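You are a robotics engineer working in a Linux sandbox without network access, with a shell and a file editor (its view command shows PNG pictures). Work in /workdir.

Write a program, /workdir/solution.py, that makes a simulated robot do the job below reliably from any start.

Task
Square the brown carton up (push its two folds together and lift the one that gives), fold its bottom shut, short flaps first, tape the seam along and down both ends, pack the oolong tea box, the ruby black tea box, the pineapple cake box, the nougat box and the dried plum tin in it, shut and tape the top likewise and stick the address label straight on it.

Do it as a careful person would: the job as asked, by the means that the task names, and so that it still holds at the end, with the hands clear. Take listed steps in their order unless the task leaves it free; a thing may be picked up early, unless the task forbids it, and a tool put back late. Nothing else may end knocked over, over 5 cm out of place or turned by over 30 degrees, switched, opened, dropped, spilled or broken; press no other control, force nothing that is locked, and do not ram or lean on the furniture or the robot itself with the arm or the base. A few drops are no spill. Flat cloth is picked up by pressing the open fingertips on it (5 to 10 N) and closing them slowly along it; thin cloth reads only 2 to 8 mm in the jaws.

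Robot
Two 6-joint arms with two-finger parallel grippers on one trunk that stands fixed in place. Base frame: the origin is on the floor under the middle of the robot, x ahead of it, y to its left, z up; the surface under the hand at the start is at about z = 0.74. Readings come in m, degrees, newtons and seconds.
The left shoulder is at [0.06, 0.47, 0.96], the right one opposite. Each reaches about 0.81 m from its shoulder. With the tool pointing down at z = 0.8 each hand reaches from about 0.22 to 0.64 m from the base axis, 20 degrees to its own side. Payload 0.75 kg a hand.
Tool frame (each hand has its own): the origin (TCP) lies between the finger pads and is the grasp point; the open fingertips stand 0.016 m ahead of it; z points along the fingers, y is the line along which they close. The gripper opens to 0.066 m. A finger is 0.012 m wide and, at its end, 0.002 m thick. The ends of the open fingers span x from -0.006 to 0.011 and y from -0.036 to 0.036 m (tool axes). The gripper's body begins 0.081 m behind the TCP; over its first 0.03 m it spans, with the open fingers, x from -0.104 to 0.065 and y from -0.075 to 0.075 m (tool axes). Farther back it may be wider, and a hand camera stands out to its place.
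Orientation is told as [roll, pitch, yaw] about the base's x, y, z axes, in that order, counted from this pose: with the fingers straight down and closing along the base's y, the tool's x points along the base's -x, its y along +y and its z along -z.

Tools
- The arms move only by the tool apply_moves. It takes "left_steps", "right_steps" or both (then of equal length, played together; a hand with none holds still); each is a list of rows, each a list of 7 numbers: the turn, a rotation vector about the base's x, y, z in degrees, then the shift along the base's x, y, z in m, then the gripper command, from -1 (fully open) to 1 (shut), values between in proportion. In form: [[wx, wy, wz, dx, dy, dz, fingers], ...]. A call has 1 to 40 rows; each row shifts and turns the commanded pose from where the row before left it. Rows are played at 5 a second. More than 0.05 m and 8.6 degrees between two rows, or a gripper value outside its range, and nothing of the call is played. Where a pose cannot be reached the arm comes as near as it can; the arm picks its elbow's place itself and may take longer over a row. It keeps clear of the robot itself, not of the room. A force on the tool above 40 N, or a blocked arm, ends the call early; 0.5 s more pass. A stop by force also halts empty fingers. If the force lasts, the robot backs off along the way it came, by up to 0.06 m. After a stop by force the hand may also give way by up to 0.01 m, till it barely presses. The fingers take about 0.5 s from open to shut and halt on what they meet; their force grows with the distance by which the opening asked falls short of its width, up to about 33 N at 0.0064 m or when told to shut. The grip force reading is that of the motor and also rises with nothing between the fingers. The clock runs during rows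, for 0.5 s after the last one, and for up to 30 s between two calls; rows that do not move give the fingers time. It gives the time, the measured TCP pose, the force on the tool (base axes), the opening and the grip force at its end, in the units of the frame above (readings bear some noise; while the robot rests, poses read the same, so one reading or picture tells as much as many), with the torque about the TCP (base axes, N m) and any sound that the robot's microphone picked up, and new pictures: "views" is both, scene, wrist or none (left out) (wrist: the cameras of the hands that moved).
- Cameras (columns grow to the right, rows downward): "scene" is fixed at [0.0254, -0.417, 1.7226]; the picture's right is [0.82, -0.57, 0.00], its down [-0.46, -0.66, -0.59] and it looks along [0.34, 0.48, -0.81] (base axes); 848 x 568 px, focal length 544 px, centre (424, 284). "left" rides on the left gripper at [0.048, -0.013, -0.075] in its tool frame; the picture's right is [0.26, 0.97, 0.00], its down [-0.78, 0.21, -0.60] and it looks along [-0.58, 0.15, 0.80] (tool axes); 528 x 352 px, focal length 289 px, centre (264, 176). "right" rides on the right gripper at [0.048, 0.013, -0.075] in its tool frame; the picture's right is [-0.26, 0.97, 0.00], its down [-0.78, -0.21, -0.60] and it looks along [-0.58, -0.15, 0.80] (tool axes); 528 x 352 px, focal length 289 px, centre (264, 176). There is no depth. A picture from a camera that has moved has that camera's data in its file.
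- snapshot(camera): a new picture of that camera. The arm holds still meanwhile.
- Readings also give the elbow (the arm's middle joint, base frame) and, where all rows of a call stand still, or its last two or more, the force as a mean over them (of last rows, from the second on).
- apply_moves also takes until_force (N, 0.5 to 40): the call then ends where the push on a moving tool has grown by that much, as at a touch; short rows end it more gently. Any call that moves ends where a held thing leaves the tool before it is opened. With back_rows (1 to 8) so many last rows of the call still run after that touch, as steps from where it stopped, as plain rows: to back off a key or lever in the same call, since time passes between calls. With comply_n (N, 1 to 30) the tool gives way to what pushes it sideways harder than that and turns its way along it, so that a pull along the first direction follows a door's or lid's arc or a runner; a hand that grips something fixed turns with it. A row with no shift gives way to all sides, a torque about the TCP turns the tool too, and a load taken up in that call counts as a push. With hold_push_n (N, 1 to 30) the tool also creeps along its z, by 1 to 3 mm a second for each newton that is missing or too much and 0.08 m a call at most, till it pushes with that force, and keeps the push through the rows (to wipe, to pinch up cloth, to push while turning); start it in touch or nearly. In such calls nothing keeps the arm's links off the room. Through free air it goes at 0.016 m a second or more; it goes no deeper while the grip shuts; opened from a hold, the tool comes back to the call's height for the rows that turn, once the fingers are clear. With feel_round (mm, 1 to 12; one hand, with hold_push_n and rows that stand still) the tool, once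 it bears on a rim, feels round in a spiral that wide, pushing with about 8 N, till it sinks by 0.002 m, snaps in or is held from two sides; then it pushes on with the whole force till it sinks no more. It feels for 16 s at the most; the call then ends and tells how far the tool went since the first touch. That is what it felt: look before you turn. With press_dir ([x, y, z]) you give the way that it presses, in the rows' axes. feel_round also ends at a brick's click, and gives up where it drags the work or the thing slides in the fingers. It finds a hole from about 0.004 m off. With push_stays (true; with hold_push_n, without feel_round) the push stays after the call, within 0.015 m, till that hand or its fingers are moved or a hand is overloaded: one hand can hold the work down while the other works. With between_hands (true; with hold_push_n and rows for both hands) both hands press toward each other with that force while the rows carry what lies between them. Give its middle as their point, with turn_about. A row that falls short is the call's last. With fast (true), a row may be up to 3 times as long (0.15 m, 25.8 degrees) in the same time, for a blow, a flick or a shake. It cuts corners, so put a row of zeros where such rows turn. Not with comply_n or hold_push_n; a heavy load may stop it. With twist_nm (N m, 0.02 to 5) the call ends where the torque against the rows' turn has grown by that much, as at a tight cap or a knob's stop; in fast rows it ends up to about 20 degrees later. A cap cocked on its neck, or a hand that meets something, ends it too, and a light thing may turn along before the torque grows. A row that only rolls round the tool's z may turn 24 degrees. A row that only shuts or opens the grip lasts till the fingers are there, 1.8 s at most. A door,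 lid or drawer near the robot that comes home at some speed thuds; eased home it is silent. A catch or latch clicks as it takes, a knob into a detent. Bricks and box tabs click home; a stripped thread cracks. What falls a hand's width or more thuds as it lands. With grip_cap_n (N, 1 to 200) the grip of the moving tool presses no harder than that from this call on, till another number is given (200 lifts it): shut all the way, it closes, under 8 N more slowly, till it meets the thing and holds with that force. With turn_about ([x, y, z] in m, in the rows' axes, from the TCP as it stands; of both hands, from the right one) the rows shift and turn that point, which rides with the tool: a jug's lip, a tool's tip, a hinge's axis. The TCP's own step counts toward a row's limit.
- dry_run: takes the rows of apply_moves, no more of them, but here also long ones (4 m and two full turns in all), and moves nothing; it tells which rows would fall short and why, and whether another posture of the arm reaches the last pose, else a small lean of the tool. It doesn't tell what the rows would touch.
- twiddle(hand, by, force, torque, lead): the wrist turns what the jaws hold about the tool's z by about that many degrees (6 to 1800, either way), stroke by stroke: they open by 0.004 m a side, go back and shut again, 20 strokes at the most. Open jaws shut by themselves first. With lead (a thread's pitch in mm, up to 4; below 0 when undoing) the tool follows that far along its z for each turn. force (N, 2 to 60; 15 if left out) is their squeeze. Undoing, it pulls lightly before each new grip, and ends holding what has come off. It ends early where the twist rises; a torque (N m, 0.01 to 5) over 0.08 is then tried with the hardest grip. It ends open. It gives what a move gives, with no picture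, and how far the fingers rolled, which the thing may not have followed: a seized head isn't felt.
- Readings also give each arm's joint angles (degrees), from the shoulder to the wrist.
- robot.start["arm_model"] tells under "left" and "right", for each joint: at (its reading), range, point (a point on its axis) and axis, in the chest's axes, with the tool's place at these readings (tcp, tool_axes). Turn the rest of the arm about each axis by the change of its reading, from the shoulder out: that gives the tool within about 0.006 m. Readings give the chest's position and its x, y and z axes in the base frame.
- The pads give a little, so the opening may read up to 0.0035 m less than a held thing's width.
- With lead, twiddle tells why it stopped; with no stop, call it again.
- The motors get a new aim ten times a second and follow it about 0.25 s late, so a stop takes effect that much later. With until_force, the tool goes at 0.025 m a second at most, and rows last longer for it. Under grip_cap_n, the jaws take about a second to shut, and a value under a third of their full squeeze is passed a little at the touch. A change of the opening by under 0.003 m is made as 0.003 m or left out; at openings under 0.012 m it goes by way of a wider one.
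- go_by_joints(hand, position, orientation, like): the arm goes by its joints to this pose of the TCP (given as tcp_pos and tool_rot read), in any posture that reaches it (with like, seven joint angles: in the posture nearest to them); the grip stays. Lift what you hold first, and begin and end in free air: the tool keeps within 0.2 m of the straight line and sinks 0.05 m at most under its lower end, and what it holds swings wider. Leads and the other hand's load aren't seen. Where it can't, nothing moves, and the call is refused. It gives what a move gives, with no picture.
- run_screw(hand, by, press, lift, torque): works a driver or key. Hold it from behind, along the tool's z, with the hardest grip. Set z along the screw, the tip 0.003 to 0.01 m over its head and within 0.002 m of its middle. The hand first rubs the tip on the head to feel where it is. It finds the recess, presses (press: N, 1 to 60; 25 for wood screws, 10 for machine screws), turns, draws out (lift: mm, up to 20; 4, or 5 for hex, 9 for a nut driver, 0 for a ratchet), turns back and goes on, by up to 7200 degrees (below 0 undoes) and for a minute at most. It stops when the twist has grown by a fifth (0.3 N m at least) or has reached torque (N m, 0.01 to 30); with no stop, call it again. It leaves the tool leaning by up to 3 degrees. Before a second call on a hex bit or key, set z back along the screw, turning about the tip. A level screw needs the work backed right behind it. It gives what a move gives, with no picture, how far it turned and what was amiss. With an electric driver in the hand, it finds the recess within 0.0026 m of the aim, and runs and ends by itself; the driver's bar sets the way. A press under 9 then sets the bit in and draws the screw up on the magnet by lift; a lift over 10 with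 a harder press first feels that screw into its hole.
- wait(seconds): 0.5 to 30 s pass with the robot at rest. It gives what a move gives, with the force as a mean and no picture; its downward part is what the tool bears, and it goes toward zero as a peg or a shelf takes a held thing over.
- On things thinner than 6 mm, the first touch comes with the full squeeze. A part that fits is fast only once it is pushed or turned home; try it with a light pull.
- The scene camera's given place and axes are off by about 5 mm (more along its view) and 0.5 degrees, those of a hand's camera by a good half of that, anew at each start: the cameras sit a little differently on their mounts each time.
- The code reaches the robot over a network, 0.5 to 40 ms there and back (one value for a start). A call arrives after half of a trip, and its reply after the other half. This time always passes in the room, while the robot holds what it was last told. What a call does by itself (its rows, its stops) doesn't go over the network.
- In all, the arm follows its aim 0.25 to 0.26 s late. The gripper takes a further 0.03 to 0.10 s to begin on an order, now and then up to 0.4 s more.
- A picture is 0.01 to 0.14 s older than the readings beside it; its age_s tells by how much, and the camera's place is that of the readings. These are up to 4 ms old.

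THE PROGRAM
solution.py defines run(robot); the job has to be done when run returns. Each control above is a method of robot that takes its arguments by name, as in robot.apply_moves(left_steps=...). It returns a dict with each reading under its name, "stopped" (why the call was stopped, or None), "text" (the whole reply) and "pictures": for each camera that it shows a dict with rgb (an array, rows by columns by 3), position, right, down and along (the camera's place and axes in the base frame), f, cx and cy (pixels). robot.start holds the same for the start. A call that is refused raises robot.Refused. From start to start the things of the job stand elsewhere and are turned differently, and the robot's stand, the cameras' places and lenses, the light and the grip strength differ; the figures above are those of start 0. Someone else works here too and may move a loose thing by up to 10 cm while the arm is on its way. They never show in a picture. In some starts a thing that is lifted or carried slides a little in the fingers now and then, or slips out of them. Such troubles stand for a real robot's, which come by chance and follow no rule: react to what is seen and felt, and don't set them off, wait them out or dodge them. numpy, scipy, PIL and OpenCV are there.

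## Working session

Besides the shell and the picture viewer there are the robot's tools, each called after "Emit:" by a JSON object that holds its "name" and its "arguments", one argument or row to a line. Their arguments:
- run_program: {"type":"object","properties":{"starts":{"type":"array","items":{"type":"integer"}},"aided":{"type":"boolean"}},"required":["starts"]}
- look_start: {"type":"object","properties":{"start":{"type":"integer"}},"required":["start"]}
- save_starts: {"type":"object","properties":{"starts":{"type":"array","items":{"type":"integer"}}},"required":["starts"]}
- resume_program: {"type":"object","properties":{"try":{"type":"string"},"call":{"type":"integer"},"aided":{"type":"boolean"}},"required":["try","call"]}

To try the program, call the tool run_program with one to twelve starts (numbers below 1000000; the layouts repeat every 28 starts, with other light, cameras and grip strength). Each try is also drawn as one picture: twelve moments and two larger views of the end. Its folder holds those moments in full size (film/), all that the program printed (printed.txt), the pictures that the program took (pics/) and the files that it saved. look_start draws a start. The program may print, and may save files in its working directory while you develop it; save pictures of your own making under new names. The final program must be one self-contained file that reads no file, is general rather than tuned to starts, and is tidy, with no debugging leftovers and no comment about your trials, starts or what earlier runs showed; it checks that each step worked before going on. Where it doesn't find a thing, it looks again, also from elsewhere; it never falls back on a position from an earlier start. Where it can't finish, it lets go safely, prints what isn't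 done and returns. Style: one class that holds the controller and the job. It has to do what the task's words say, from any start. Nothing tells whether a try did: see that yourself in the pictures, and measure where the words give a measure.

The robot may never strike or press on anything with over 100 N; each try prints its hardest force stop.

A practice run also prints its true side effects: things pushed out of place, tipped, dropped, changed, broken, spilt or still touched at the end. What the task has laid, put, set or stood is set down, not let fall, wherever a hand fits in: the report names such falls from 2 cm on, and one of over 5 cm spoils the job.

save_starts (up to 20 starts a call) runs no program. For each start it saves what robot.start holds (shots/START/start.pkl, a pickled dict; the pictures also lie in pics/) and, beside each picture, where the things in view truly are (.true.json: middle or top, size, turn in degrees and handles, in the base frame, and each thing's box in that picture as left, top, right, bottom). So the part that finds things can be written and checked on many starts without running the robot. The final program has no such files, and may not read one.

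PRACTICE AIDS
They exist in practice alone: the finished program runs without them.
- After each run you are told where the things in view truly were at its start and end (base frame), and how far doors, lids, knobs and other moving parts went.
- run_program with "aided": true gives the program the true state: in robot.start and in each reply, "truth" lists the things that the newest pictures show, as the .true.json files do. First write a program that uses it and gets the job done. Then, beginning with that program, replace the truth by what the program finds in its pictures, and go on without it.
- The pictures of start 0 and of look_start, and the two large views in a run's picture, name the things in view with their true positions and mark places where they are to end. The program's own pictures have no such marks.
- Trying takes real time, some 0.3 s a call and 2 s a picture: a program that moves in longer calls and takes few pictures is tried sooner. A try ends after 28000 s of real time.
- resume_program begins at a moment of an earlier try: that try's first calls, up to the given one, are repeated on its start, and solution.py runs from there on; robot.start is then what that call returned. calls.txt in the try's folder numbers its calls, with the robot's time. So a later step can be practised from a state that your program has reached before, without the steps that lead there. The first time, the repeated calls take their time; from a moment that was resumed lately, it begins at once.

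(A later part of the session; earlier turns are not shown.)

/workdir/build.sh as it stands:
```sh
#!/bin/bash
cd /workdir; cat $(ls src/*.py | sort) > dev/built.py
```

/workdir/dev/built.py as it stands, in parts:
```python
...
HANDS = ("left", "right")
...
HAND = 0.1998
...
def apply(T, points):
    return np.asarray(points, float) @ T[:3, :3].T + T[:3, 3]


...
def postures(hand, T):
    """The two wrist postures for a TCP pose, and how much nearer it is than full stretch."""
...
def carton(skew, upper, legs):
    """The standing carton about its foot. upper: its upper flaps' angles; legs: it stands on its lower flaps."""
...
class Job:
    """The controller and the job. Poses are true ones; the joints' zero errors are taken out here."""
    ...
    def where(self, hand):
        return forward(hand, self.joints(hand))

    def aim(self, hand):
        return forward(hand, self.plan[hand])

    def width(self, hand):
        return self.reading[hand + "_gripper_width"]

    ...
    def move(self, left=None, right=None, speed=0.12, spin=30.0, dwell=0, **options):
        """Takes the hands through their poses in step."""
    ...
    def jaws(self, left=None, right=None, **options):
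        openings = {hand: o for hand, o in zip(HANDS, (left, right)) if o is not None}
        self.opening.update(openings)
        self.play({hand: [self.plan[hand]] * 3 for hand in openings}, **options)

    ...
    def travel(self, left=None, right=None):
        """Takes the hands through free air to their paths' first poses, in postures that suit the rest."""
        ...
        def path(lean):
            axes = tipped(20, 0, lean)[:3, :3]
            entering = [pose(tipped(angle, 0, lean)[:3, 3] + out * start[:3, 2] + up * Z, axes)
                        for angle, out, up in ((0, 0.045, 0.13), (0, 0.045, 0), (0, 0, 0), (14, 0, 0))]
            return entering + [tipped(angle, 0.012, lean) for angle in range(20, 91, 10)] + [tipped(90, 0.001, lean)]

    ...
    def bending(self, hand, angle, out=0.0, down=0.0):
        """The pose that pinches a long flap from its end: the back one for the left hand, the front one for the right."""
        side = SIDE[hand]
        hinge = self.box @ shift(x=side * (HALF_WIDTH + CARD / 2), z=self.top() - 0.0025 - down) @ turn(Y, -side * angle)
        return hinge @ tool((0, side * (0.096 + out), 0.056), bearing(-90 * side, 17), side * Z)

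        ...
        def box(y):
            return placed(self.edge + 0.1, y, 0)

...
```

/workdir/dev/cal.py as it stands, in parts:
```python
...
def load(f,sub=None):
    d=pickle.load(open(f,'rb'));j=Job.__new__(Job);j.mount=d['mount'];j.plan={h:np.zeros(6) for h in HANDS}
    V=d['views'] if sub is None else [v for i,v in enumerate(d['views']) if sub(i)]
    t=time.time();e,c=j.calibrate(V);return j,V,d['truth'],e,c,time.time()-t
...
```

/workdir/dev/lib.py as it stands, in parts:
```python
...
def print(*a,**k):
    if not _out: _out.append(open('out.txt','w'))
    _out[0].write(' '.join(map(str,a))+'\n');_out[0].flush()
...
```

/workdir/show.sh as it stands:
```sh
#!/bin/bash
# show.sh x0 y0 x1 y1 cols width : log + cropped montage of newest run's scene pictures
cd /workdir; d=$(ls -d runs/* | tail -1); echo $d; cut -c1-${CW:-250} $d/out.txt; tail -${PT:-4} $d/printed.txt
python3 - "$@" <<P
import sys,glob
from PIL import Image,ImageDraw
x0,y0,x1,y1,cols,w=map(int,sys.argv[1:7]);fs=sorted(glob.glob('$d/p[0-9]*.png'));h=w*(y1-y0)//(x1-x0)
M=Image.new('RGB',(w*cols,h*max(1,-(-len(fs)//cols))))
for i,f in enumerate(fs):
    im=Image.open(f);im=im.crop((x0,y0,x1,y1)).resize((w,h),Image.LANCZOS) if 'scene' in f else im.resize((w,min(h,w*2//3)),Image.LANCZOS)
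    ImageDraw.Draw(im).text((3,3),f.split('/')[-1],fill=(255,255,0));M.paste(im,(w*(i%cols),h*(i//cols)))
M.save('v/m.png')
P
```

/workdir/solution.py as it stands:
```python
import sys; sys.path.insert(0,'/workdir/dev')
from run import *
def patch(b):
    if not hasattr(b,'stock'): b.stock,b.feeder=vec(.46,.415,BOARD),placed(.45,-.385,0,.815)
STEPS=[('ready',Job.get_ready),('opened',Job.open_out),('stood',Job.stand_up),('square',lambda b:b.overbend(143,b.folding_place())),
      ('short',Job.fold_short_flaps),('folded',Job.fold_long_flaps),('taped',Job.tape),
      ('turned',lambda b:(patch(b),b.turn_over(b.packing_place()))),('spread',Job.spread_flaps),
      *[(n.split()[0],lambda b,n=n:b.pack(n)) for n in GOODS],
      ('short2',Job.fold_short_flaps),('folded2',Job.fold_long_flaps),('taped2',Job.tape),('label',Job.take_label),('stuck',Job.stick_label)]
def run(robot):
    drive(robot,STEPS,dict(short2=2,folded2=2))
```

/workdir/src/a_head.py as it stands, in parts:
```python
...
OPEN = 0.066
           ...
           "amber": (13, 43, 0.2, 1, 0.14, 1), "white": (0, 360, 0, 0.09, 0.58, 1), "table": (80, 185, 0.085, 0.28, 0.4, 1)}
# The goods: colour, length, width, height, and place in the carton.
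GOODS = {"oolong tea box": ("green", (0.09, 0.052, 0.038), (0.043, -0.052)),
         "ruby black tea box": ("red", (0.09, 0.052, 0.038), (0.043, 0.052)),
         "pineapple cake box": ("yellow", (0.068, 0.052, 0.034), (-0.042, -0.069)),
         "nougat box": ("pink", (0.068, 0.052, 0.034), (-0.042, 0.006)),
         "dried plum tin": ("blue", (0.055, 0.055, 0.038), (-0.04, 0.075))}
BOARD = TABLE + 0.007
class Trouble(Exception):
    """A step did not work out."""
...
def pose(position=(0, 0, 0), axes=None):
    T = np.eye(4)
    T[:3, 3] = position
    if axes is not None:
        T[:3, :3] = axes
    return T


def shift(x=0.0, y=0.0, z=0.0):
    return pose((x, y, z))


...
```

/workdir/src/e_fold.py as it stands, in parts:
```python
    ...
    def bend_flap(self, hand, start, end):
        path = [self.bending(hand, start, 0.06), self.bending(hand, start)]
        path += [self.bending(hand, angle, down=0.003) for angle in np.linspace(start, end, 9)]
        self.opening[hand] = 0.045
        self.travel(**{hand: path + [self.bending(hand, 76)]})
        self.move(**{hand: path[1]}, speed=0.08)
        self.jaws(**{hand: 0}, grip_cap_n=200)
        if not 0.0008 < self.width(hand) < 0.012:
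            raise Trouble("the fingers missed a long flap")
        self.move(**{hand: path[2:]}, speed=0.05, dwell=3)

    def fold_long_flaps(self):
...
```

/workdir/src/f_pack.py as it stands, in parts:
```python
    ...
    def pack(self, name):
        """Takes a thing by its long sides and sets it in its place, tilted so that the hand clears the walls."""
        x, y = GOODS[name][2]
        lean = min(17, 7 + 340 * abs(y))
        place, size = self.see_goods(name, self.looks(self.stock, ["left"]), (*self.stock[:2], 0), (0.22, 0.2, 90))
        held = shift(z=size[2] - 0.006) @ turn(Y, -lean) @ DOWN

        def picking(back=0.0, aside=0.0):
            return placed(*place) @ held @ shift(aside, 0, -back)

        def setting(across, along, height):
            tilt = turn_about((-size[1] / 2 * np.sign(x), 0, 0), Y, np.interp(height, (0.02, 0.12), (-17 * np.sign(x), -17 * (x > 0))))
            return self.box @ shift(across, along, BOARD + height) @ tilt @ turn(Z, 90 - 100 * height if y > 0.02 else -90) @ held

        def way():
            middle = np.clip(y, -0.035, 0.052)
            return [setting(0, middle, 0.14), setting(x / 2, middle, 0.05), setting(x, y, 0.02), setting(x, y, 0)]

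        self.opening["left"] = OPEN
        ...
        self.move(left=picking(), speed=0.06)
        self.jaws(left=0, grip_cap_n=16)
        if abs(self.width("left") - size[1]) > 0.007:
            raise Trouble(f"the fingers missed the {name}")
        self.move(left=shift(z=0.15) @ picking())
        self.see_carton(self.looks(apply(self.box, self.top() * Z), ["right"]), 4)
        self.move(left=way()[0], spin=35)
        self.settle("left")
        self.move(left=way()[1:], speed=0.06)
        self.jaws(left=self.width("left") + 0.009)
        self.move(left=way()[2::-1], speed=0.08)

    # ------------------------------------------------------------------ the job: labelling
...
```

```bash
cd /workdir && CW=230 ./show.sh 150 100 650 500 2 600
```

```text
runs/087_start0
   fit1 green n2 (90,52,38) (562,448,-3,745) c0.40 q0.81
       carton(432,30,792,-91,90) Ktf=-56 ftf=-51 ltf=-52 rbf=90 rtf=-52 
   fit2 green n2 (90,52,38) (564,448,-3,744) c0.37 q0.78
       lbf=90 
   fit3 card n2 (356,33,-1,89,-57,-50,-57,-54) q0.41 sd(1,1,0,1,2,4,2,1)
       tea(553,453,918,-92,0) 
SAVED oolong call 328
   fit4 red n2 (90,52,38) (557,353,-3,745) c0.38 q0.79
       tea(387,-8,766,179,0) 
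   fit5 red n2 (90,52,38) (559,353,-3,743) c0.42 q0.77
       fbf=90 
   fit6 card n2 (356,32,-1,89,-57,-51,-57,-54) q0.46 sd(1,1,0,1,2,4,2,1)
       tea(548,359,917,-92,0) 
SAVED ruby call 350
   fit7 yellow n2 (68,52,34) (449,453,-3,745) c0.40 q0.77
       carton(437,27,792,-90,90) tea(393,-11,766,179,5) tea(394,80,783,-5,24) 
   fit8 yellow n2 (68,52,34) (451,453,-3,745) c0.55 q0.78
   fit9 card n2 (361,27,-1,88,-56,-55,-56,-52) q0.50 sd(1,0,0,1,2,3,3,1)
       cake(441,460,916,-91,0) 
SAVED pineapple call 373
   fit10 pink n2 (68,52,34) (444,358,-2,746) c0.67 q0.68
       carton(434,26,792,-90,90) tea(398,-13,766,180,1) cake(318,-33,764,-179,0) tea(394,82,783,-1,25) 
   fit11 pink n2 (68,52,34) (445,358,-2,745) c0.63 q0.69
       Kbf=90 
   fit12 card n2 (359,27,-2,90,-56,-59,-54,-53) q0.51 sd(1,1,0,1,2,2,2,1)
       nougat(437,361,917,-92,0) 
SAVED nougat call 395
   fit13 blue n2 (55,55,38) (349,410,30,747) c0.59 q0.86
       carton(432,27,792,-90,90) nougat(316,36,762,-180,3) tea(397,83,766,0,0) 
   fit14 blue n2 (55,55,38) (350,411,-12,744) c0.57 q0.85
   fit15 card n2 (359,27,-2,90,-57,-61,-53,-53) q0.54 sd(0,1,0,1,2,2,2,1)
       tin(341,415,915,-92,0) 
SAVED dried call 415
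[417] 592s fold_short_flaps l:(366,233,873) e(-1,0,3) r(0,0,0) F(2,0,2) w0 r:(356,-180,871) e(0,-1,0) r(0,0,0) F(1,1,2) w0 
       carton(434,27,792,-90,90) tin(322,101,766,-2,0) nougat(317,36,762,180,3) tea(402,82,766,0,0) 
[422] 600s fold_short_flaps l:(362,103,819) e(-2,-4,5) r(-1,0,0) F(-1,-3,10) w0 r:(360,-50,818) e(1,2,4) r(1,0,0) F(1,2,8) w0 
       ltf=134 rtf=134 
[424] 602s fold_short_flaps 
       ltf=72 rtf=106 
[426] 603s fold_short_flaps l:(396,30,900) e(-2,-1,-2) r(0,0,0) F(-3,4,0) w66 
[428] 606s fold_short_flaps l:(396,14,828) e(-2,-2,0) r(0,0,0) F(-3,5,3) w66 
       ltf=107 
[430] 608s fold_short_flaps r:(355,-137,917) e(-2,-2,-2) r(0,0,0) F(4,2,-2) w0 
       rtf=103 
SAVED short2 call 431
  swing right (53,26,152,-21,-79,-58)
FAILED folded2 Refused('it found no way there; nothing moved') line [994, 981, 684, 664, 543]
```

View /workdir/runs/087_start0/film.png

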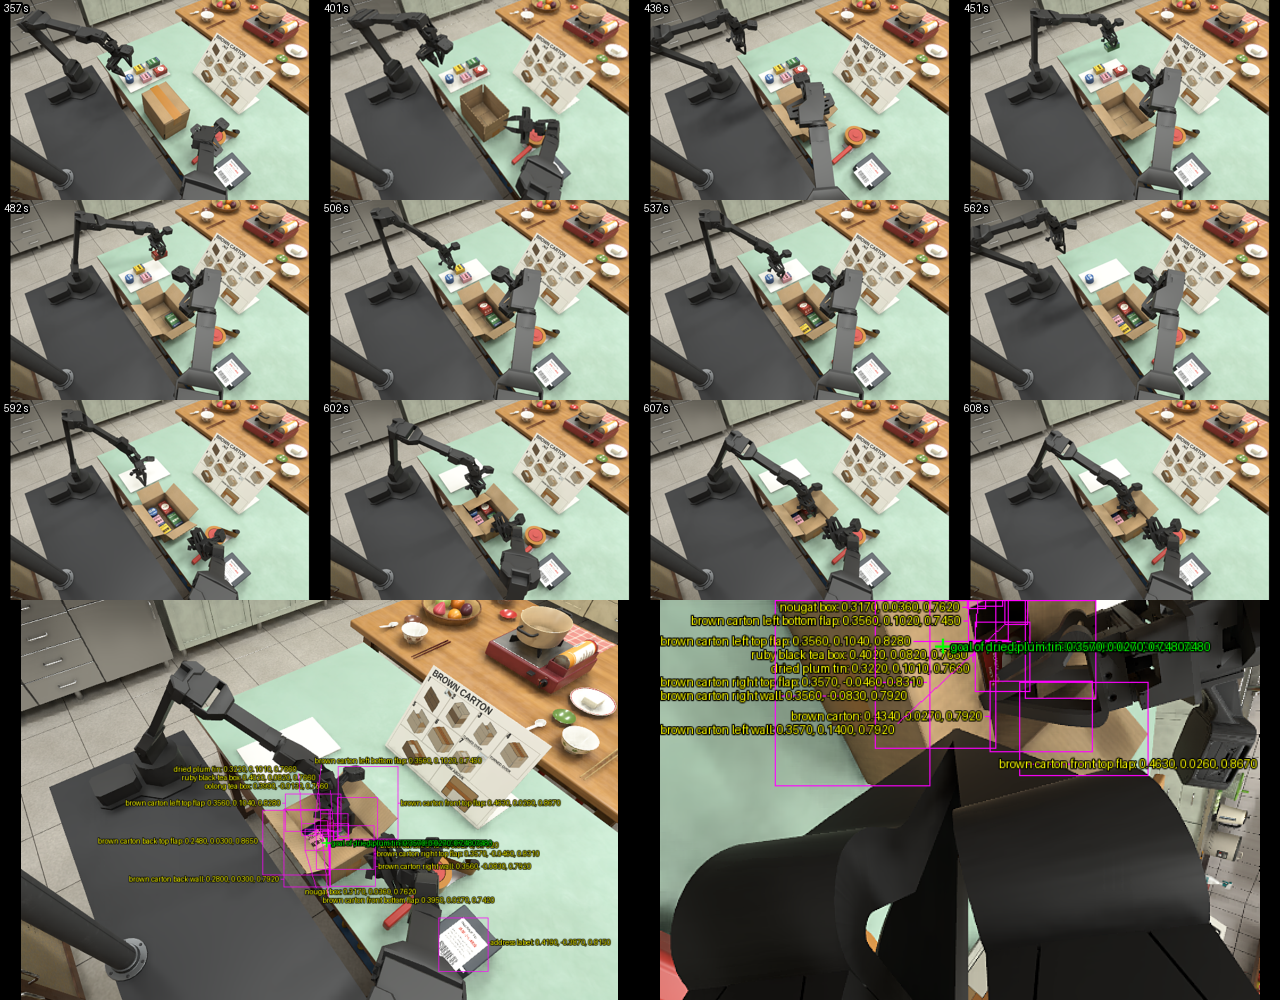

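```bash
cd /workdir && cat dev/sim.py && cat > /tmp/t1.py <<'E'
import sys,pickle;sys.path.insert(0,'/workdir/dev')
from built import *
d=pickle.load(open('/workdir/runs/087_start0/st_short2.pkl','rb'))
b=Job.__new__(Job);b.__dict__.update(d['job'])
I=lambda a:np.round(a).astype(int).tolist()
print(b.plan,b.box[:3,3],b.edge)
for h in HANDS:
  for out in (0.06,0):
    for a in (-60,-40,-20,0,20,40,60,76):
        T=b.bending(h,a,out);o,s=postures(h,T);print(h,out,a,I(T[:3,3]*1000),I(o[0]),I(o[1]),round(s*1000), 'wrist',I(apply(T,(0,0,-HAND))*1000),'cam',I(apply(T,(.048,0,-.075))*1000))
E
python3 /tmp/t1.py
```

```text
"""kinematic stand-in over all layouts: python3 dev/sim.py [layout indices]"""
import sys,os
os.environ['FAKE']='1';sys.path.insert(0,'/workdir/dev');sys.path.insert(0,'/workdir')
os.makedirs('/tmp/fk',exist_ok=True);os.chdir('/tmp/fk')
from run import *
import run as R
for n in('FRICTION','FRICTION_PER_NM','SAG_PER_NM'): setattr(built,n,np.zeros(6))
START=pickle.load(open('/workdir/shots/0/start.pkl','rb'));MOUNT=pickle.load(open('/workdir/runs/059_start0/survey.pkl','rb'))['mount']
LAY=[(.47,.155,0),(.42,.205,0),(.47,.205,1),(.52,.155,0),(.52,.155,1),(.42,.055,1),(.47,.005,0),(.47,.005,1),(.42,.105,0)]
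class Sim:
    class Refused(Exception): pass
    def __init__(s,cx,cy,v):
        s.cx,s.cy,s.v=cx,cy,v;s.start={k:x for k,x in START.items() if k!='pictures'};s.notes=[];s.worst={};s.t=0;s.job=None;s.calls=0
    def bind(s,job):
        s.job=job;s.q={h:job.plan[h].copy() for h in HANDS};s.T={h:job.sent[h].copy() for h in HANDS}
    def out(s):
        r=dict(s.start,text='heard: rip, rip',stopped=None,time_s=s.t);s.calls+=1
        st=[];f=sys._getframe()
        while f: st.append(f.f_code.co_name);f=f.f_back
        held=.019 if any('gun' in n or n in('tack','strip','strip_off','push_box','tape') for n in st) else .051 if any('pack' in n for n in st) else .0005 if any('label' in n for n in st) else .003
        for h in HANDS:
            r[h+'_tcp_pos']=s.T[h][:3,3];r[h+'_tool_rot']=Rotation.from_matrix(s.T[h][:3,:3]@DOWN[:3,:3].T).as_euler('xyz',degrees=True)
            r[h+'_joint angles']=np.insert(s.q[h]*Job.joint_signs(h),2,0);r[h+'_gripper_width']=max(s.job.opening[h],held)
        return r
    def check(s,h,room):
        f=sys._getframe(2)
        while f.f_code.co_name in('call','play','move','travel','settle','jaws','swing','glide','looks','locate','through') : f=f.f_back
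        if f.f_code.co_name not in('survey',): room=min(room,abs(s.q[h][4])-2)
        w=s.T[h][:3,3]-HAND*s.T[h][:3,2]
        k=f'{f.f_code.co_name}:{f.f_lineno}{h[0]}'
        if room<4 and room<s.worst.get(k,(99,))[0]: s.worst[k]=(round(room),I(s.q[h]))
        if w[0]<s.cx-.21+.03 and w[2]<.868: s.worst[k+'low']=(0,I(w*1000))
    def apply_moves(s,**k):
        for h in HANDS:
            for w in k.get(h+'_steps') or []:
                s.T[h]=advanced(s.T[h],np.array(w[:6]));qs,room=follow(h,s.q[h],[s.T[h]]);s.q[h]=qs[0];s.check(h,room)
        s.t+=.5+.2*len(k.get('left_steps') or k['right_steps']);return s.out()
    def go_by_joints(s,hand,position,orientation,like):
        s.T[hand]=pose(position,Rotation.from_euler('xyz',orientation,degrees=True).as_matrix()@DOWN[:3,:3]);s.q[hand]=np.delete(like,2)*Job.joint_signs(hand);s.t+=4
        s.check(hand,follow(hand,s.q[hand],[s.T[hand]])[1]);return s.out()
    def wait(s,seconds): s.t+=seconds;return s.out()
    def snapshot(s,**k): return s.out()
    def answer(s,job,name,guess):
        cx,cy,v=s.cx,s.cy,s.v;by=sys._getframe(2).f_code.co_name
        if name=='carton' and by=='get_ready': return cx,cy,0
        if 'in the hand' in name: return guess
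        if 'edge' in name: return [cx-.21]
        if name=='tape gun': return (cx+(-.015,.03)[v]-.083,cy-(.35,.40)[v]-(.02,.032)[v],(2,10)[v])
        if name=='label' and sys._getframe(3).f_code.co_name=='take_label': return (cx+(-.035,.04)[v]-.026,cy-.54,(15,-13)[v])
        if name in built.__dict__.get('GOODS',{}):
            B=placed(cx+(-.03,.01)[v],cy+(.23,.28)[v],(15,-19)[v]);o=dict(zip(built.GOODS,((.1,.047),(.1,-.047),(-.015,.047),(-.015,-.047),(-.112,0))))[name]
            return (*apply(B,(*o,0))[:2],yaw_of(B))
        return guess
if __name__=='__main__':
    import solution
    Rig.calibrate=lambda s,v:s.mount.update(MOUNT);Rig.save=lambda s,n:None;Rig.see=lambda *a,**k:None
    init=Rig.__init__
    def new(s,robot,state=None): init(s,robot,state);robot.bind(s)
    Rig.__init__=new
    for i in map(int,sys.argv[1:]) if sys.argv[1:] else range(len(LAY)):
        r=Sim(*LAY[i]);msgs=[];R.log=lambda *a:msgs.append(' '.join(map(str,a)));solution.run(r)
        print(i,LAY[i],'%.0fs'%r.t,r.calls,'calls',r.worst,[m for m in msgs if 'FAIL' in m or m.startswith('#')],len(r.notes),'swings',r.notes if sys.argv[1:] else '')
{'left': array([-50.60668932,  35.9679649 ,  86.88297663, -14.96871292,
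        31.49091457, -35.33467765]), 'right': array([ 31.91255414,  11.1104257 , 119.456737  ,  71.53455662,
        42.33369939, -19.8491184 ])} [0.35874768 0.02741313 0.        ] 0.2618008569925848
left 0.06 -60 [488, 180, 870] [-12, 51, 81, -81, 88, -109] [-12, 51, 81, 99, -88, 71] 99 wrist [544, 369, 900] cam [549, 236, 904]
left 0.06 -40 [476, 180, 885] [-12, 44, 89, -80, 81, -89] [-12, 44, 89, 100, -81, 91] 127 wrist [519, 370, 930] cam [521, 237, 937]
left 0.06 -20 [459, 181, 895] [-13, 37, 99, -83, 75, -67] [-13, 37, 99, 97, -75, 113] 161 wrist [484, 371, 950] cam [484, 238, 959]
left 0.06 0 [440, 181, 899] [-14, 31, 109, -88, 69, -42] [-14, 31, 109, 92, -69, 138] 200 wrist [445, 372, 957] cam [441, 239, 966]
left 0.06 20 [421, 182, 895] [-16, 27, 119, -97, 66, -14] [-16, 27, 119, 83, -66, 166] 238 wrist [406, 373, 950] cam [399, 240, 959]
left 0.06 40 [404, 182, 885] [-17, 27, 126, -108, 67, 15] [-17, 27, 126, 72, -67, -165] 270 wrist [372, 374, 930] cam [362, 241, 937]
left 0.06 60 [391, 183, 870] [-18, 31, 130, -118, 72, 45] [-18, 31, 130, 62, -72, -135] 290 wrist [346, 375, 900] cam [334, 242, 904]
left 0.06 76 [385, 183, 856] [-19, 37, 131, -123, 79, 67] [-19, 37, 131, 57, -79, -113] 293 wrist [334, 375, 870] cam [321, 242, 872]
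left 0 -60 [487, 120, 870] [-18, 53, 76, -85, 83, -112] [-18, 53, 76, 95, -83, 68] 85 wrist [542, 309, 900] cam [547, 176, 904]
left 0 -40 [474, 120, 885] [-19, 46, 85, -84, 77, -92] [-19, 46, 85, 96, -77, 88] 112 wrist [517, 310, 930] cam [519, 177, 937]
left 0 -20 [457, 121, 895] [-21, 39, 95, -87, 70, -70] [-21, 39, 95, 93, -70, 110] 145 wrist [483, 311, 950] cam [482, 178, 959]
left 0 0 [438, 121, 899] [-22, 33, 105, -94, 64, -44] [-22, 33, 105, 86, -64, 136] 182 wrist [443, 312, 957] cam [440, 179, 966]
left 0 20 [419, 122, 895] [-24, 30, 114, -104, 60, -16] [-24, 30, 114, 76, -60, 164] 219 wrist [404, 313, 950] cam [397, 180, 959]
left 0 40 [402, 122, 885] [-27, 29, 121, -116, 61, 15] [-27, 29, 121, 64, -61, -165] 249 wrist [370, 314, 930] cam [360, 181, 937]
left 0 60 [390, 123, 870] [-29, 33, 125, -127, 68, 44] [-29, 33, 125, 53, -68, -136] 268 wrist [344, 315, 900] cam [333, 182, 904]
left 0 76 [384, 123, 856] [-30, 38, 126, -133, 75, 65] [-30, 38, 126, 47, -75, -115] 271 wrist [332, 315, 870] cam [320, 182, 872]
right 0.06 -60 [229, -125, 870] [54, 27, 152, 160, 81, 119] [54, 27, 152, -20, -81, -61] 395 wrist [173, -315, 900] cam [248, -211, 859]
right 0.06 -40 [242, -125, 885] [48, 19, 151, 149, 68, 144] [48, 19, 151, -31, -68, -36] 387 wrist [199, -315, 930] cam [255, -212, 867]
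right 0.06 -20 [259, -126, 895] [42, 15, 146, 134, 60, 173] [42, 15, 146, -46, -60, -7] 365 wrist [233, -316, 950] cam [264, -212, 873]
right 0.06 0 [278, -126, 899] [36, 16, 140, 118, 60, -158] [36, 16, 140, -62, -60, 22] 335 wrist [272, -317, 957] cam [275, -212, 875]
right 0.06 20 [297, -127, 895] [31, 21, 133, 107, 64, -133] [31, 21, 133, -73, -64, 47] 303 wrist [312, -318, 950] cam [286, -212, 873]
right 0.06 40 [314, -127, 885] [28, 27, 127, 101, 70, -112] [28, 27, 127, -79, -70, 68] 272 wrist [346, -319, 930] cam [296, -213, 867]
right 0.06 60 [326, -128, 870] [26, 35, 121, 98, 77, -94] [26, 35, 121, -82, -77, 86] 246 wrist [371, -320, 900] cam [303, -213, 859]
right 0.06 76 [332, -128, 856] [25, 41, 117, 98, 82, -81] [25, 41, 117, -82, -82, 99] 230 wrist [383, -320, 870] cam [306, -213, 850]
right 0 -60 [231, -65, 870] [62, 28, 142, 168, 72, 121] [62, 28, 142, -12, -72, -59] 346 wrist [175, -255, 900] cam [249, -151, 859]
right 0 -40 [243, -65, 885] [57, 22, 141, 157, 61, 146] [57, 22, 141, -23, -61, -34] 339 wrist [201, -255, 930] cam [256, -152, 867]
right 0 -20 [260, -66, 895] [51, 19, 137, 141, 54, 174] [51, 19, 137, -39, -54, -6] 321 wrist [235, -256, 950] cam [266, -152, 873]
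right 0 0 [279, -66, 899] [45, 20, 132, 126, 54, -156] [45, 20, 132, -54, -54, 24] 295 wrist [274, -257, 957] cam [277, -152, 875]
right 0 20 [299, -67, 895] [40, 24, 125, 114, 59, -130] [40, 24, 125, -66, -59, 50] 267 wrist [313, -259, 950] cam [288, -152, 873]
right 0 40 [315, -67, 885] [36, 30, 119, 107, 65, -109] [36, 30, 119, -73, -65, 71] 239 wrist [348, -259, 930] cam [298, -153, 867]
right 0 60 [328, -68, 870] [34, 38, 113, 104, 73, -90] [34, 38, 113, -76, -73, 90] 215 wrist [373, -260, 900] cam [305, -153, 859]
right 0 76 [334, -68, 856] [33, 43, 109, 104, 78, -77] [33, 43, 109, -76, -78, 103] 200 wrist [385, -260, 870] cam [308, -153, 850]
```

```bash
cd /workdir/runs/087_start0 && python3 - <<'E'
import re
t=open('log.txt').read().split('--- ')[1:]
for c in t:
    n=int(c.split()[0])
    if n in range(320,329) or n in range(343,351) or n in range(366,374):
        g=lambda k:(re.search(k+r': (.*)',c) or [0,''])[1]
        if 'apply' in c[:30]: print(n,g('time_s'),g('left_tcp_pos'),g('left_tool_rot'),g('left_force'),g('left_gripper_width'),g('left_joint angles'))
E
cat > /tmp/t2.py <<'E'
import sys,pickle;sys.path.insert(0,'/workdir/dev')
from built import *
d=pickle.load(open('/workdir/runs/087_start0/st_oolong.pkl','rb'))
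b=Job.__new__(Job);b.__dict__.update(d['job'])
print(b.zero,b.trim,b.box[:3,3])
E
python3 /tmp/t2.py
```

```text
320 449.4 [0.5582, 0.4524, 0.9272] [0.4, -15.1, -2.6] [0.3, -1.5, -3.5] 0.0507 [2.1, 21.0, 0.0, 88.1, -0.3, 55.8, -0.3]
321 450.6 [0.5586, 0.4524, 0.9277] [0.4, -15.2, -2.6] [-0.1, 0.9, -3.7] 0.0507 [2.1, 21.0, 0.0, 88.1, -0.3, 55.8, -0.3]
324 455.8 [0.3489, 0.0088, 0.926] [16.2, -14.9, -94.9] [-3.2, 5.5, -1.9] 0.0507 [59.8, 26.2, 0.0, 81.6, -6.4, 51.1, -29.9]
325 456.5 [0.3468, 0.0065, 0.9232] [16.8, -14.6, -95.5] [0.8, -1.6, 1.0] 0.0507 [60.3, 26.5, 0.0, 81.7, -7.3, 50.6, -29.5]
326 459.9 [0.3866, -0.0092, 0.782] [16.6, -14.3, -95.5] [-2.3, 3.4, 3.6] 0.0507 [57.2, 45.1, 0.0, 77.5, -7.5, 36.3, -31.0]
327 462.0 [0.3871, -0.0091, 0.7822] [16.7, -14.3, -95.6] [-1.1, 1.4, -0.3] 0.0597 [57.2, 45.1, 0.0, 77.5, -7.6, 36.3, -31.0]
328 464.8 [0.3438, 0.0055, 0.9262] [16.6, -14.8, -95.5] [0.2, 1.0, -3.3] 0.0597 [60.6, 26.1, 0.0, 81.8, -7.0, 50.9, -29.4]
343 481.6 [0.5549, 0.3603, 0.9236] [0.2, -15.1, -2.8] [0.2, 0.0, -4.0] 0.0507 [13.7, 22.9, 0.0, 85.9, -3.6, 56.5, 12.5]
346 485.7 [0.3459, 0.0934, 0.9239] [-16.5, -22.1, 80.8] [-2.8, 6.6, -1.4] 0.0507 [63.5, 30.4, 0.0, 76.5, -26.4, 82.1, 146.8]
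347 486.5 [0.3475, 0.0935, 0.9258] [-16.3, -21.6, 81.6] [-1.3, 0.5, -3.9] 0.0507 [63.1, 30.3, 0.0, 76.1, -25.9, 82.4, 147.0]
348 489.8 [0.394, 0.09, 0.7946] [-17.3, -17.8, 94.5] [-6.8, 8.5, 12.8] 0.0511 [57.8, 47.2, 0.0, 71.6, -25.0, 70.6, 159.8]
349 492.4 [0.3945, 0.0895, 0.7943] [-17.4, -17.8, 94.5] [0.4, -0.3, 0.9] 0.0608 [57.8, 47.3, 0.0, 71.4, -25.1, 70.5, 159.8]
350 495.1 [0.3486, 0.093, 0.928] [-17.1, -21.9, 81.5] [0.1, 1.3, -3.1] 0.0608 [63.3, 30.3, 0.0, 75.9, -26.6, 82.5, 147.1]
366 513.7 [0.4461, 0.4595, 0.9221] [0.1, -15.1, -1.9] [-0.4, 0.4, -4.3] 0.0495 [1.6, 2.1, 0.0, 116.3, 0.0, 46.6, -0.3]
367 514.8 [0.4464, 0.4595, 0.9226] [0.1, -15.2, -1.9] [-0.1, -1.2, -3.1] 0.0495 [1.6, 2.0, 0.0, 116.2, 0.0, 46.6, -0.3]
370 519.9 [0.3593, 0.0009, 0.9143] [-1.6, -15.6, -90.7] [-4.2, 5.6, -1.8] 0.0495 [53.7, 35.5, 0.0, 66.6, 11.6, 66.8, -40.8]
371 523.2 [0.3246, -0.034, 0.7838] [-19.5, -15.2, -86.4] [-7.7, 8.1, 7.9] 0.0491 [54.0, 55.4, 0.0, 57.2, 26.5, 67.8, -45.4]
372 525.3 [0.3253, -0.0346, 0.7848] [-19.3, -15.3, -86.5] [-1.9, 2.4, 0.6] 0.0573 [54.0, 55.3, 0.0, 57.2, 26.4, 67.8, -45.4]
373 528.0 [0.3604, -0.001, 0.9168] [-1.4, -15.6, -90.7] [0.7, 0.5, -3.2] 0.0581 [53.8, 35.8, 0.0, 65.6, 11.3, 67.3, -40.5]
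{'left': array([-0.66196208,  0.09827727, -0.05151777,  0.23086308, -1.91680083,
       -0.24518081]), 'right': array([-1.26905971e+00,  1.78458905e-03,  1.11884998e-01,  2.11066805e+00,
        4.79490556e-01, -8.42905307e-01])} {'left': array([-0.4388295 ,  0.046512  , -0.11435432,  0.45512891,  0.06386026,
       -0.52007397]), 'right': array([0., 0., 0., 0., 0., 0.])} [0.35610961 0.03282735 0.        ]
```

```bash
cd /workdir && python3 - <<'E'
import re
def sub(f,a,b):
    t=open(f).read();assert t.count(a)==1,(f,a,t.count(a));open(f,'w').write(t.replace(a,b))
sub('src/a_head.py','''# The goods: colour, length, width, height, and place in the carton.
GOODS = {"oolong tea box": ("green", (0.09, 0.052, 0.038), (0.043, -0.052)),
         "ruby black tea box": ("red", (0.09, 0.052, 0.038), (0.043, 0.052)),
         "pineapple cake box": ("yellow", (0.068, 0.052, 0.034), (-0.042, -0.069)),
         "nougat box": ("pink", (0.068, 0.052, 0.034), (-0.042, 0.006)),
         "dried plum tin": ("blue", (0.055, 0.055, 0.038), (-0.04, 0.075))}''','''# The goods: colour; length, width and height; their row in the carton, where along it they go down, and where they end.
GOODS = {"oolong tea box": ("green", (0.09, 0.052, 0.038), (0.043, -0.04, -0.064)),
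         "ruby black tea box": ("red", (0.09, 0.052, 0.038), (0.043, 0.052, 0.052)),
         "pineapple cake box": ("yellow", (0.068, 0.052, 0.034), (-0.042, -0.045, -0.076)),
         "nougat box": ("pink", (0.068, 0.052, 0.034), (-0.042, 0.015, -0.004)),
         "dried plum tin": ("blue", (0.055, 0.055, 0.038), (-0.04, 0.072, 0.072))}''')
sub('src/f_pack.py','x, y = GOODS[name][2]','x, entry, y = GOODS[name][2]')
sub('src/f_pack.py','''        def way():
            middle = np.clip(y, -0.035, 0.052)
            return [setting(0, middle, 0.14), setting(x / 2, middle, 0.05), setting(x, y, 0.02), setting(x, y, 0)]
''','''        def way(aside=0.0):
            middle, down = np.clip(entry, -0.035, 0.052), entry + aside
            return [setting(0, middle, 0.14), setting(x / 2, middle, 0.07), setting(0.7 * x, down, 0.048),
                    setting(x, down, 0.02), setting(x, down, 0.003), setting(x, y + aside * (y == entry), 0)]
''')
sub('src/f_pack.py','''        self.move(left=way()[1:], speed=0.06)
        self.jaws(left=self.width("left") + 0.009)
        self.move(left=way()[2::-1], speed=0.08)
''','''        self.move(left=way()[1], speed=0.08)
        for aside in (0, 0.008, -0.008):
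            self.move(left=way(aside)[2:5], speed=0.06)
            if (self.where("left") - self.aim("left"))[2, 3] < 0.007:
                break
        self.move(left=way(aside)[5], speed=0.04)
        self.jaws(left=self.width("left") + 0.009)
        self.move(left=[shift(z=0.02) @ self.aim("left"), *way()[1::-1]], speed=0.08)
''')
sub('src/e_fold.py','''        path = [self.bending(hand, start, 0.06), self.bending(hand, start)]
        path += [self.bending(hand, angle, down=0.003) for angle in np.linspace(start, end, 9)]
        self.opening[hand] = 0.045
        self.travel(**{hand: path + [self.bending(hand, 76)]})
        self.move(**{hand: path[1]}, speed=0.08)
        self.jaws(**{hand: 0}, grip_cap_n=200)
        if not 0.0008 < self.width(hand) < 0.012:
            raise Trouble("the fingers missed a long flap")
        self.move(**{hand: path[2:]}, speed=0.05, dwell=3)
''','''        """Takes a long flap between the open fingers, raises it if it is spread, pinches it and bends it in."""
        upright = self.bending(hand, max(start, 0))
        path = [pose(self.bending(hand, start, out)[:3, 3], upright[:3, :3]) for out in (0.06, 0)] + [upright]
        path += [self.bending(hand, angle, down=0.003) for angle in np.linspace(max(start, 0), end, 9)]
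        self.opening[hand] = 0.045 if start > -15 else OPEN
        self.travel(**{hand: path + [self.bending(hand, 76)]})
        self.move(**{hand: path[1:3]}, speed=0.07)
        self.jaws(**{hand: 0}, grip_cap_n=200)
        if not 0.0008 < self.width(hand) < 0.012:
            raise Trouble("the fingers missed a long flap")
        self.move(**{hand: path[3:]}, speed=0.05, dwell=3)
''')
E
./build.sh; sed -i 's/dict(short2=2,folded2=2)/dict(oolong=1,pineapple=1,folded2=2,label=2,stuck=3)/' solution.py; python3 dev/sim.py
```

```text
0 (0.47, 0.155, 0) 809s 334 calls {} [] 5 swings 
1 (0.42, 0.205, 0) 822s 339 calls {'see_lying_carton:786r': (4, '(49,36,35,6,101,-49)')} [] 7 swings 
2 (0.47, 0.205, 1) 816s 335 calls {} [] 5 swings 
3 (0.52, 0.155, 0) 813s 336 calls {'see_lying_carton:786r': (3, '(39,36,34,6,102,-49)')} [] 7 swings 
4 (0.52, 0.155, 1) 815s 336 calls {'see_lying_carton:786r': (3, '(39,36,34,6,102,-49)')} [] 7 swings 
5 (0.42, 0.055, 1) 808s 334 calls {} [] 7 swings 
6 (0.47, 0.005, 0) 807s 335 calls {} [] 8 swings 
7 (0.47, 0.005, 1) 802s 335 calls {} [] 8 swings 
8 (0.42, 0.105, 0) 811s 334 calls {} [] 7 swings 
```

Emit:
{"name": "resume_program", "arguments": {
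  "try": "086_start0",
  "call": 304,
  "aided": true
}}

```text
start 0: the program ran to its end; ended at 519 s after 64 calls; force stops 0; side effects: pineapple cake box was let fall 5 cm into its place; picture: runs/088_start0/film.png
truly, at the start (base frame, m): brown carton middle [0.47, 0.155, 0.742], turned -90.0 degrees; oolong tea box middle [0.555, 0.452, 0.766], turned -92.0 degrees; brown carton inside top [0.425, 0.155, 0.818], turned -90.0 degrees; ruby black tea box middle [0.551, 0.358, 0.766], turned -92.0 degrees; pineapple cake box middle [0.442, 0.456, 0.764], turned -92.0 degrees; nougat box middle [0.438, 0.362, 0.764], turned -92.0 degrees; dried plum tin middle [0.343, 0.413, 0.766], turned -92.0 degrees; address label middle [0.419, -0.387, 0.815], turned -91.0 degrees; label feeder middle [0.445, -0.388, 0.777], turned -91.0 degrees; white parts board middle [0.455, 0.409, 0.743], turned -92.0 degrees; brown carton left bottom flap middle [0.385, 0.19, 0.748], turned to 0.0 degrees (shut 90.0, open 0.0); brown carton front bottom flap middle [0.381, 0.155, 0.742], turned to 0.0 degrees (shut 90.0, open 0.0); brown carton left wall middle [0.47, 0.19, 0.748], turned to 2.0 degrees (shut 90.0, open 0.0); red tape gun middle [0.492, -0.218, 0.769], turned 3.0 degrees; brown carton left top flap middle [0.555, 0.19, 0.748], turned to 0.0 degrees (shut 90.0, open 0.0); brown carton front top flap middle [0.559, 0.155, 0.742], turned to 0.0 degrees (shut 90.0, open 0.0)
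truly, at the end (base frame, m): brown carton middle [0.439, -0.003, 0.792], turned -84.0 degrees; oolong tea box middle [0.4, -0.032, 0.765], turned 175.0 degrees; brown carton inside top [0.363, -0.012, 0.748], turned -84.0 degrees; ruby black tea box middle [0.39, 0.041, 0.788], turned -2.0 degrees; pineapple cake box middle [0.44, 0.459, 0.764], turned -94.0 degrees; nougat box middle [0.438, 0.362, 0.764], turned -92.0 degrees; dried plum tin middle [0.343, 0.413, 0.766], turned -92.0 degrees; address label middle [0.419, -0.387, 0.815], turned -91.0 degrees; white parts board middle [0.455, 0.409, 0.743], turned -92.0 degrees; brown carton right top flap middle [0.377, -0.151, 0.863], turned to -51.6 degrees (shut 90.0, open 0.0); brown carton back top flap middle [0.255, -0.02, 0.865], turned to -55.0 degrees (shut 90.0, open 0.0); brown carton left top flap middle [0.348, 0.131, 0.863], turned to -52.3 degrees (shut 90.0, open 0.0); brown carton front top flap middle [0.469, 0.0, 0.867], turned to -50.5 degrees (shut 90.0, open 0.0); brown carton right wall middle [0.374, -0.121, 0.792], turned to 91.1 degrees (shut 90.0, open 0.0); brown carton left wall middle [0.351, 0.101, 0.792], turned to 91.1 degrees (shut 90.0, open 0.0); brown carton back wall middle [0.286, -0.016, 0.792], turned to 88.9 degrees (shut 90.0, open 0.0)
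truly, parts that move: brown carton left bottom flap turns from 90 (shut) to 0 (open) degrees: 0 at the start, 0 to 89.9 on the way, 89.8 at the end; brown carton front bottom flap turns from 90 (shut) to 0 (open) degrees: 0 at the start, 0 to 90.2 on the way, 90.1 at the end; brown carton left wall turns from 90 (shut) to 0 (open) degrees: 2 at the start, 2 to 91.1 on the way, 91.1 at the end; brown carton left top flap turns from 90 (shut) to 0 (open) degrees: 0 at the start, -52.4 to 0 on the way, -52.3 at the end; brown carton front top flap turns from 90 (shut) to 0 (open) degrees: 0 at the start, -50.8 to 0 on the way, -50.5 at the end; brown carton right top flap turns from 90 (shut) to 0 (open) degrees: -51.8 at the start, -51.8 to -51.6 on the way, -51.6 at the end; brown carton back top flap turns from 90 (shut) to 0 (open) degrees: -55.5 at the start, -55.5 to -55 on the way, -55 at the end; brown carton right wall turns from 90 (shut) to 0 (open) degrees: 91.1 at the start, 91.1 to 91.1 on the way, 91.1 at the end
```

```bash
cd /workdir && CW=200 ./show.sh 250 150 650 500 4 330
```

```text
runs/088_start0
   fit1 green n2 (90,52,38) (563,448,-2,744) c0.40 q0.81
       carton(432,30,792,-91,90) Ktf=-56 ftf=-51 ltf=-52 rbf=90 rtf=-52 
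[310] 440s pack l:(509,449,829) e(-1,0,0) r(0,0,0) F(1,0,2) w66 
   fit2 green n2 (90,52,38) (562,448,-3,742) c0.34 q0.73
[313] 441s pack l:(549,446,813) e(-1,-2,0) r(0,0,0) F(-5,0,0) w66 
[315] 443s pack l:(562,449,775) e(0,1,0) r(0,0,0) F(-4,1,1) w66 
[317] 447s pack l:(562,450,921) e(0,3,-3) r(0,0,0) F(-2,0,-3) w51 
   fit3 card n2 (356,33,-1,89,-57,-49,-57,-55) q0.41 sd(1,1,0,1,2,4,3,1)
       tea(554,456,914,-92,0) 
[322] 454s pack l:(348,-1,924) e(4,1,-2) r(0,0,0) F(-2,6,-1) w51 
[324] 457s pack l:(364,-2,857) e(-2,0,1) r(0,0,0) F(0,-2,1) w51 
[325] 459s pack l:(386,-7,789) e(-2,0,1) r(0,0,0) F(-2,1,3) w51 
[326] 460s pack l:(387,-32,789) e(0,0,4) r(0,0,0) F(-4,8,3) w51 
[328] 465s pack l:(343,-2,929) e(-2,0,3) r(0,0,0) F(0,0,-2) w60 
SAVED oolong call 328
   fit4 red n2 (90,52,38) (557,353,-3,746) c0.37 q0.79
       carton(431,2,792,-84,90) tea(390,-25,765,176,3) 
   fit5 red n2 (90,52,38) (559,354,-2,744) c0.41 q0.82
       lbf=90 
   fit6 card n2 (357,-6,5,89,-58,-51,-55,-54) q0.37 sd(0,1,0,1,2,3,2,1)
       tea(548,360,916,-91,1) 
SAVED ruby call 354
   fit7 yellow n2 (68,52,34) (449,453,-3,745) c0.48 q0.78
       carton(439,-3,792,-84,90) tea(400,-32,765,175,3) tea(390,41,788,-2,33) 
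[360] 511s pack l:(397,457,827) e(1,2,2) r(0,0,0) F(1,1,2) w66 
   fit8 yellow n2 (68,52,34) (449,453,-3,745) c0.57 q0.78
[364] 514s pack l:(438,454,810) e(1,1,-1) r(0,0,0) F(-4,-2,1) w66 
[365] 515s pack l:(450,453,773) e(1,1,0) r(0,0,0) F(-4,0,2) w66 
  [367] !! stopped in row 6 (left hand): the held thing left the tool; the commanded pose is now the measured one
[367] 519s pack l:(450,454,882) e(0,0,0) r(0,0,0) F(2,-1,1) w21 
FAILED pineapple Trouble('stopped in row 6 (left hand): the held thing left the tool; the commanded pose is now the measured one') line [1291, 603, 629]
       cake(440,459,764,-94,0) 
```

```bash
cd /workdir/runs/088_start0 && python3 - <<'E'
t=open('log.txt').read().split('--- ')[1:]
for c in t:
    n=int(c.split()[0])
    if n in (366,367): print(c[:1300])
E
cat printed.txt | tail; cd ../087_start0;  python3 - <<'E'
t=open('log.txt').read().split('--- ')[1:]
for c in t:
    n=int(c.split()[0])
    if n in (365,366): print('\n'.join(l for l in c.split('\n') if 'left_g' in l or 'left_tcp' in l or 'time' in l or 'apply' in l))
E
grep -l "left the tool" ../*/log.txt
```

```text
366 apply_moves {'grip_cap_n': 16}
time_s: 516.5
left_tcp_pos: [0.4456, 0.4594, 0.7719]
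left_tool_rot: [0.0, -15.8, -2.3]
left_force: [-3.0, 1.2, 1.4]
left_mean force: [-2.84, 0.18, 1.53]
left_wrist_torque: [-0.03, 0.01, 0.05]
left_gripper_width: 0.0495
left_grasp_force: 14.7
left_joint angles: [1.4, 22.1, 0.0, 124.9, 0.9, 17.3, -1.7]
left_elbow: [0.2281, 0.466, 1.2161]
right_tcp_pos: [0.3327, -0.1656, 1.1454]
right_tool_rot: [-3.7, -8.6, 99.9]
right_force: [2.2, 1.9, 0.4]
right_mean force: [1.13, 0.99, 0.61]
right_wrist_torque: [0.02, 0.02, 0.01]
right_gripper_width: 0.0659
right_grasp_force: 0.0
right_joint angles: [45.8, 6.8, 0.0, 65.4, 4.8, 99.7, -52.8]
right_elbow: [0.126, -0.4022, 1.251]
left joints allow a turn about the tool's z of: [170.0, -180.0]
chest position: [-0.0, -0.0003, 0.9601]
chest axes: [[1.0, 0.0, 0.0], [0.0, 1.0, 0.0], [0.0, 0.0, 1.0]]

367 apply_moves {}
time_s: 518.6
left_tcp_pos: [0.4436, 0.458, 0.8803]
left_tool_rot: [0.1, -15.2, -2.5]
left_force: [1.8, -0.9, 1.4]
left_wrist_torque: [0.05, 0.12, -0.03]
left_gripper_width: 0.0207
left_grasp_force: 0.1
left_joint angles: [1.7, 6.0, 0.0, 120.6, 0.2, 38.2, -1.0]
left_elbow: [0.1511, 0.4669, 1.252]
right_tcp_pos: [0.3326, -0.1657, 1.1455]
right_tool_rot: [-3.7, -8.6, 100.0]
right_force: [-0.5, 0.0, 0.9]
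right_wrist_torque: [0.01, -0.02, -0.02]
right_gripper_width: 0.0659
right_grasp_force: 0.1
right_joint angles: [45.8, 6.8, 0.0, 65.4, 4.8, 99.7, -52.8]
right_elbow: [0.126, -0.4022, 1.251]
left joints allow a turn about the tool's z of: [170.0, -170.0]
chest position: [-0.0, -0.0003, 0.9601]
chest axes: [[1.0, 0.0, 0.0], [0.0, 1.0, 0.0], [0.0, 0.0, 1.0]]
stopped in row 6 (left hand): the held thing left the tool; the commanded pose is now the measured one

365 apply_moves {}
time_s: 513.0
left_tcp_pos: [0.4459, 0.4596, 0.9217]
left_gripper_width: 0.0495
left_grasp_force: 14.8
366 apply_moves {}
time_s: 513.7
left_tcp_pos: [0.4461, 0.4595, 0.9221]
left_gripper_width: 0.0495
left_grasp_force: 15.1
../033_start0/log.txt
../048_start0/log.txt
../088_start0/log.txt
```

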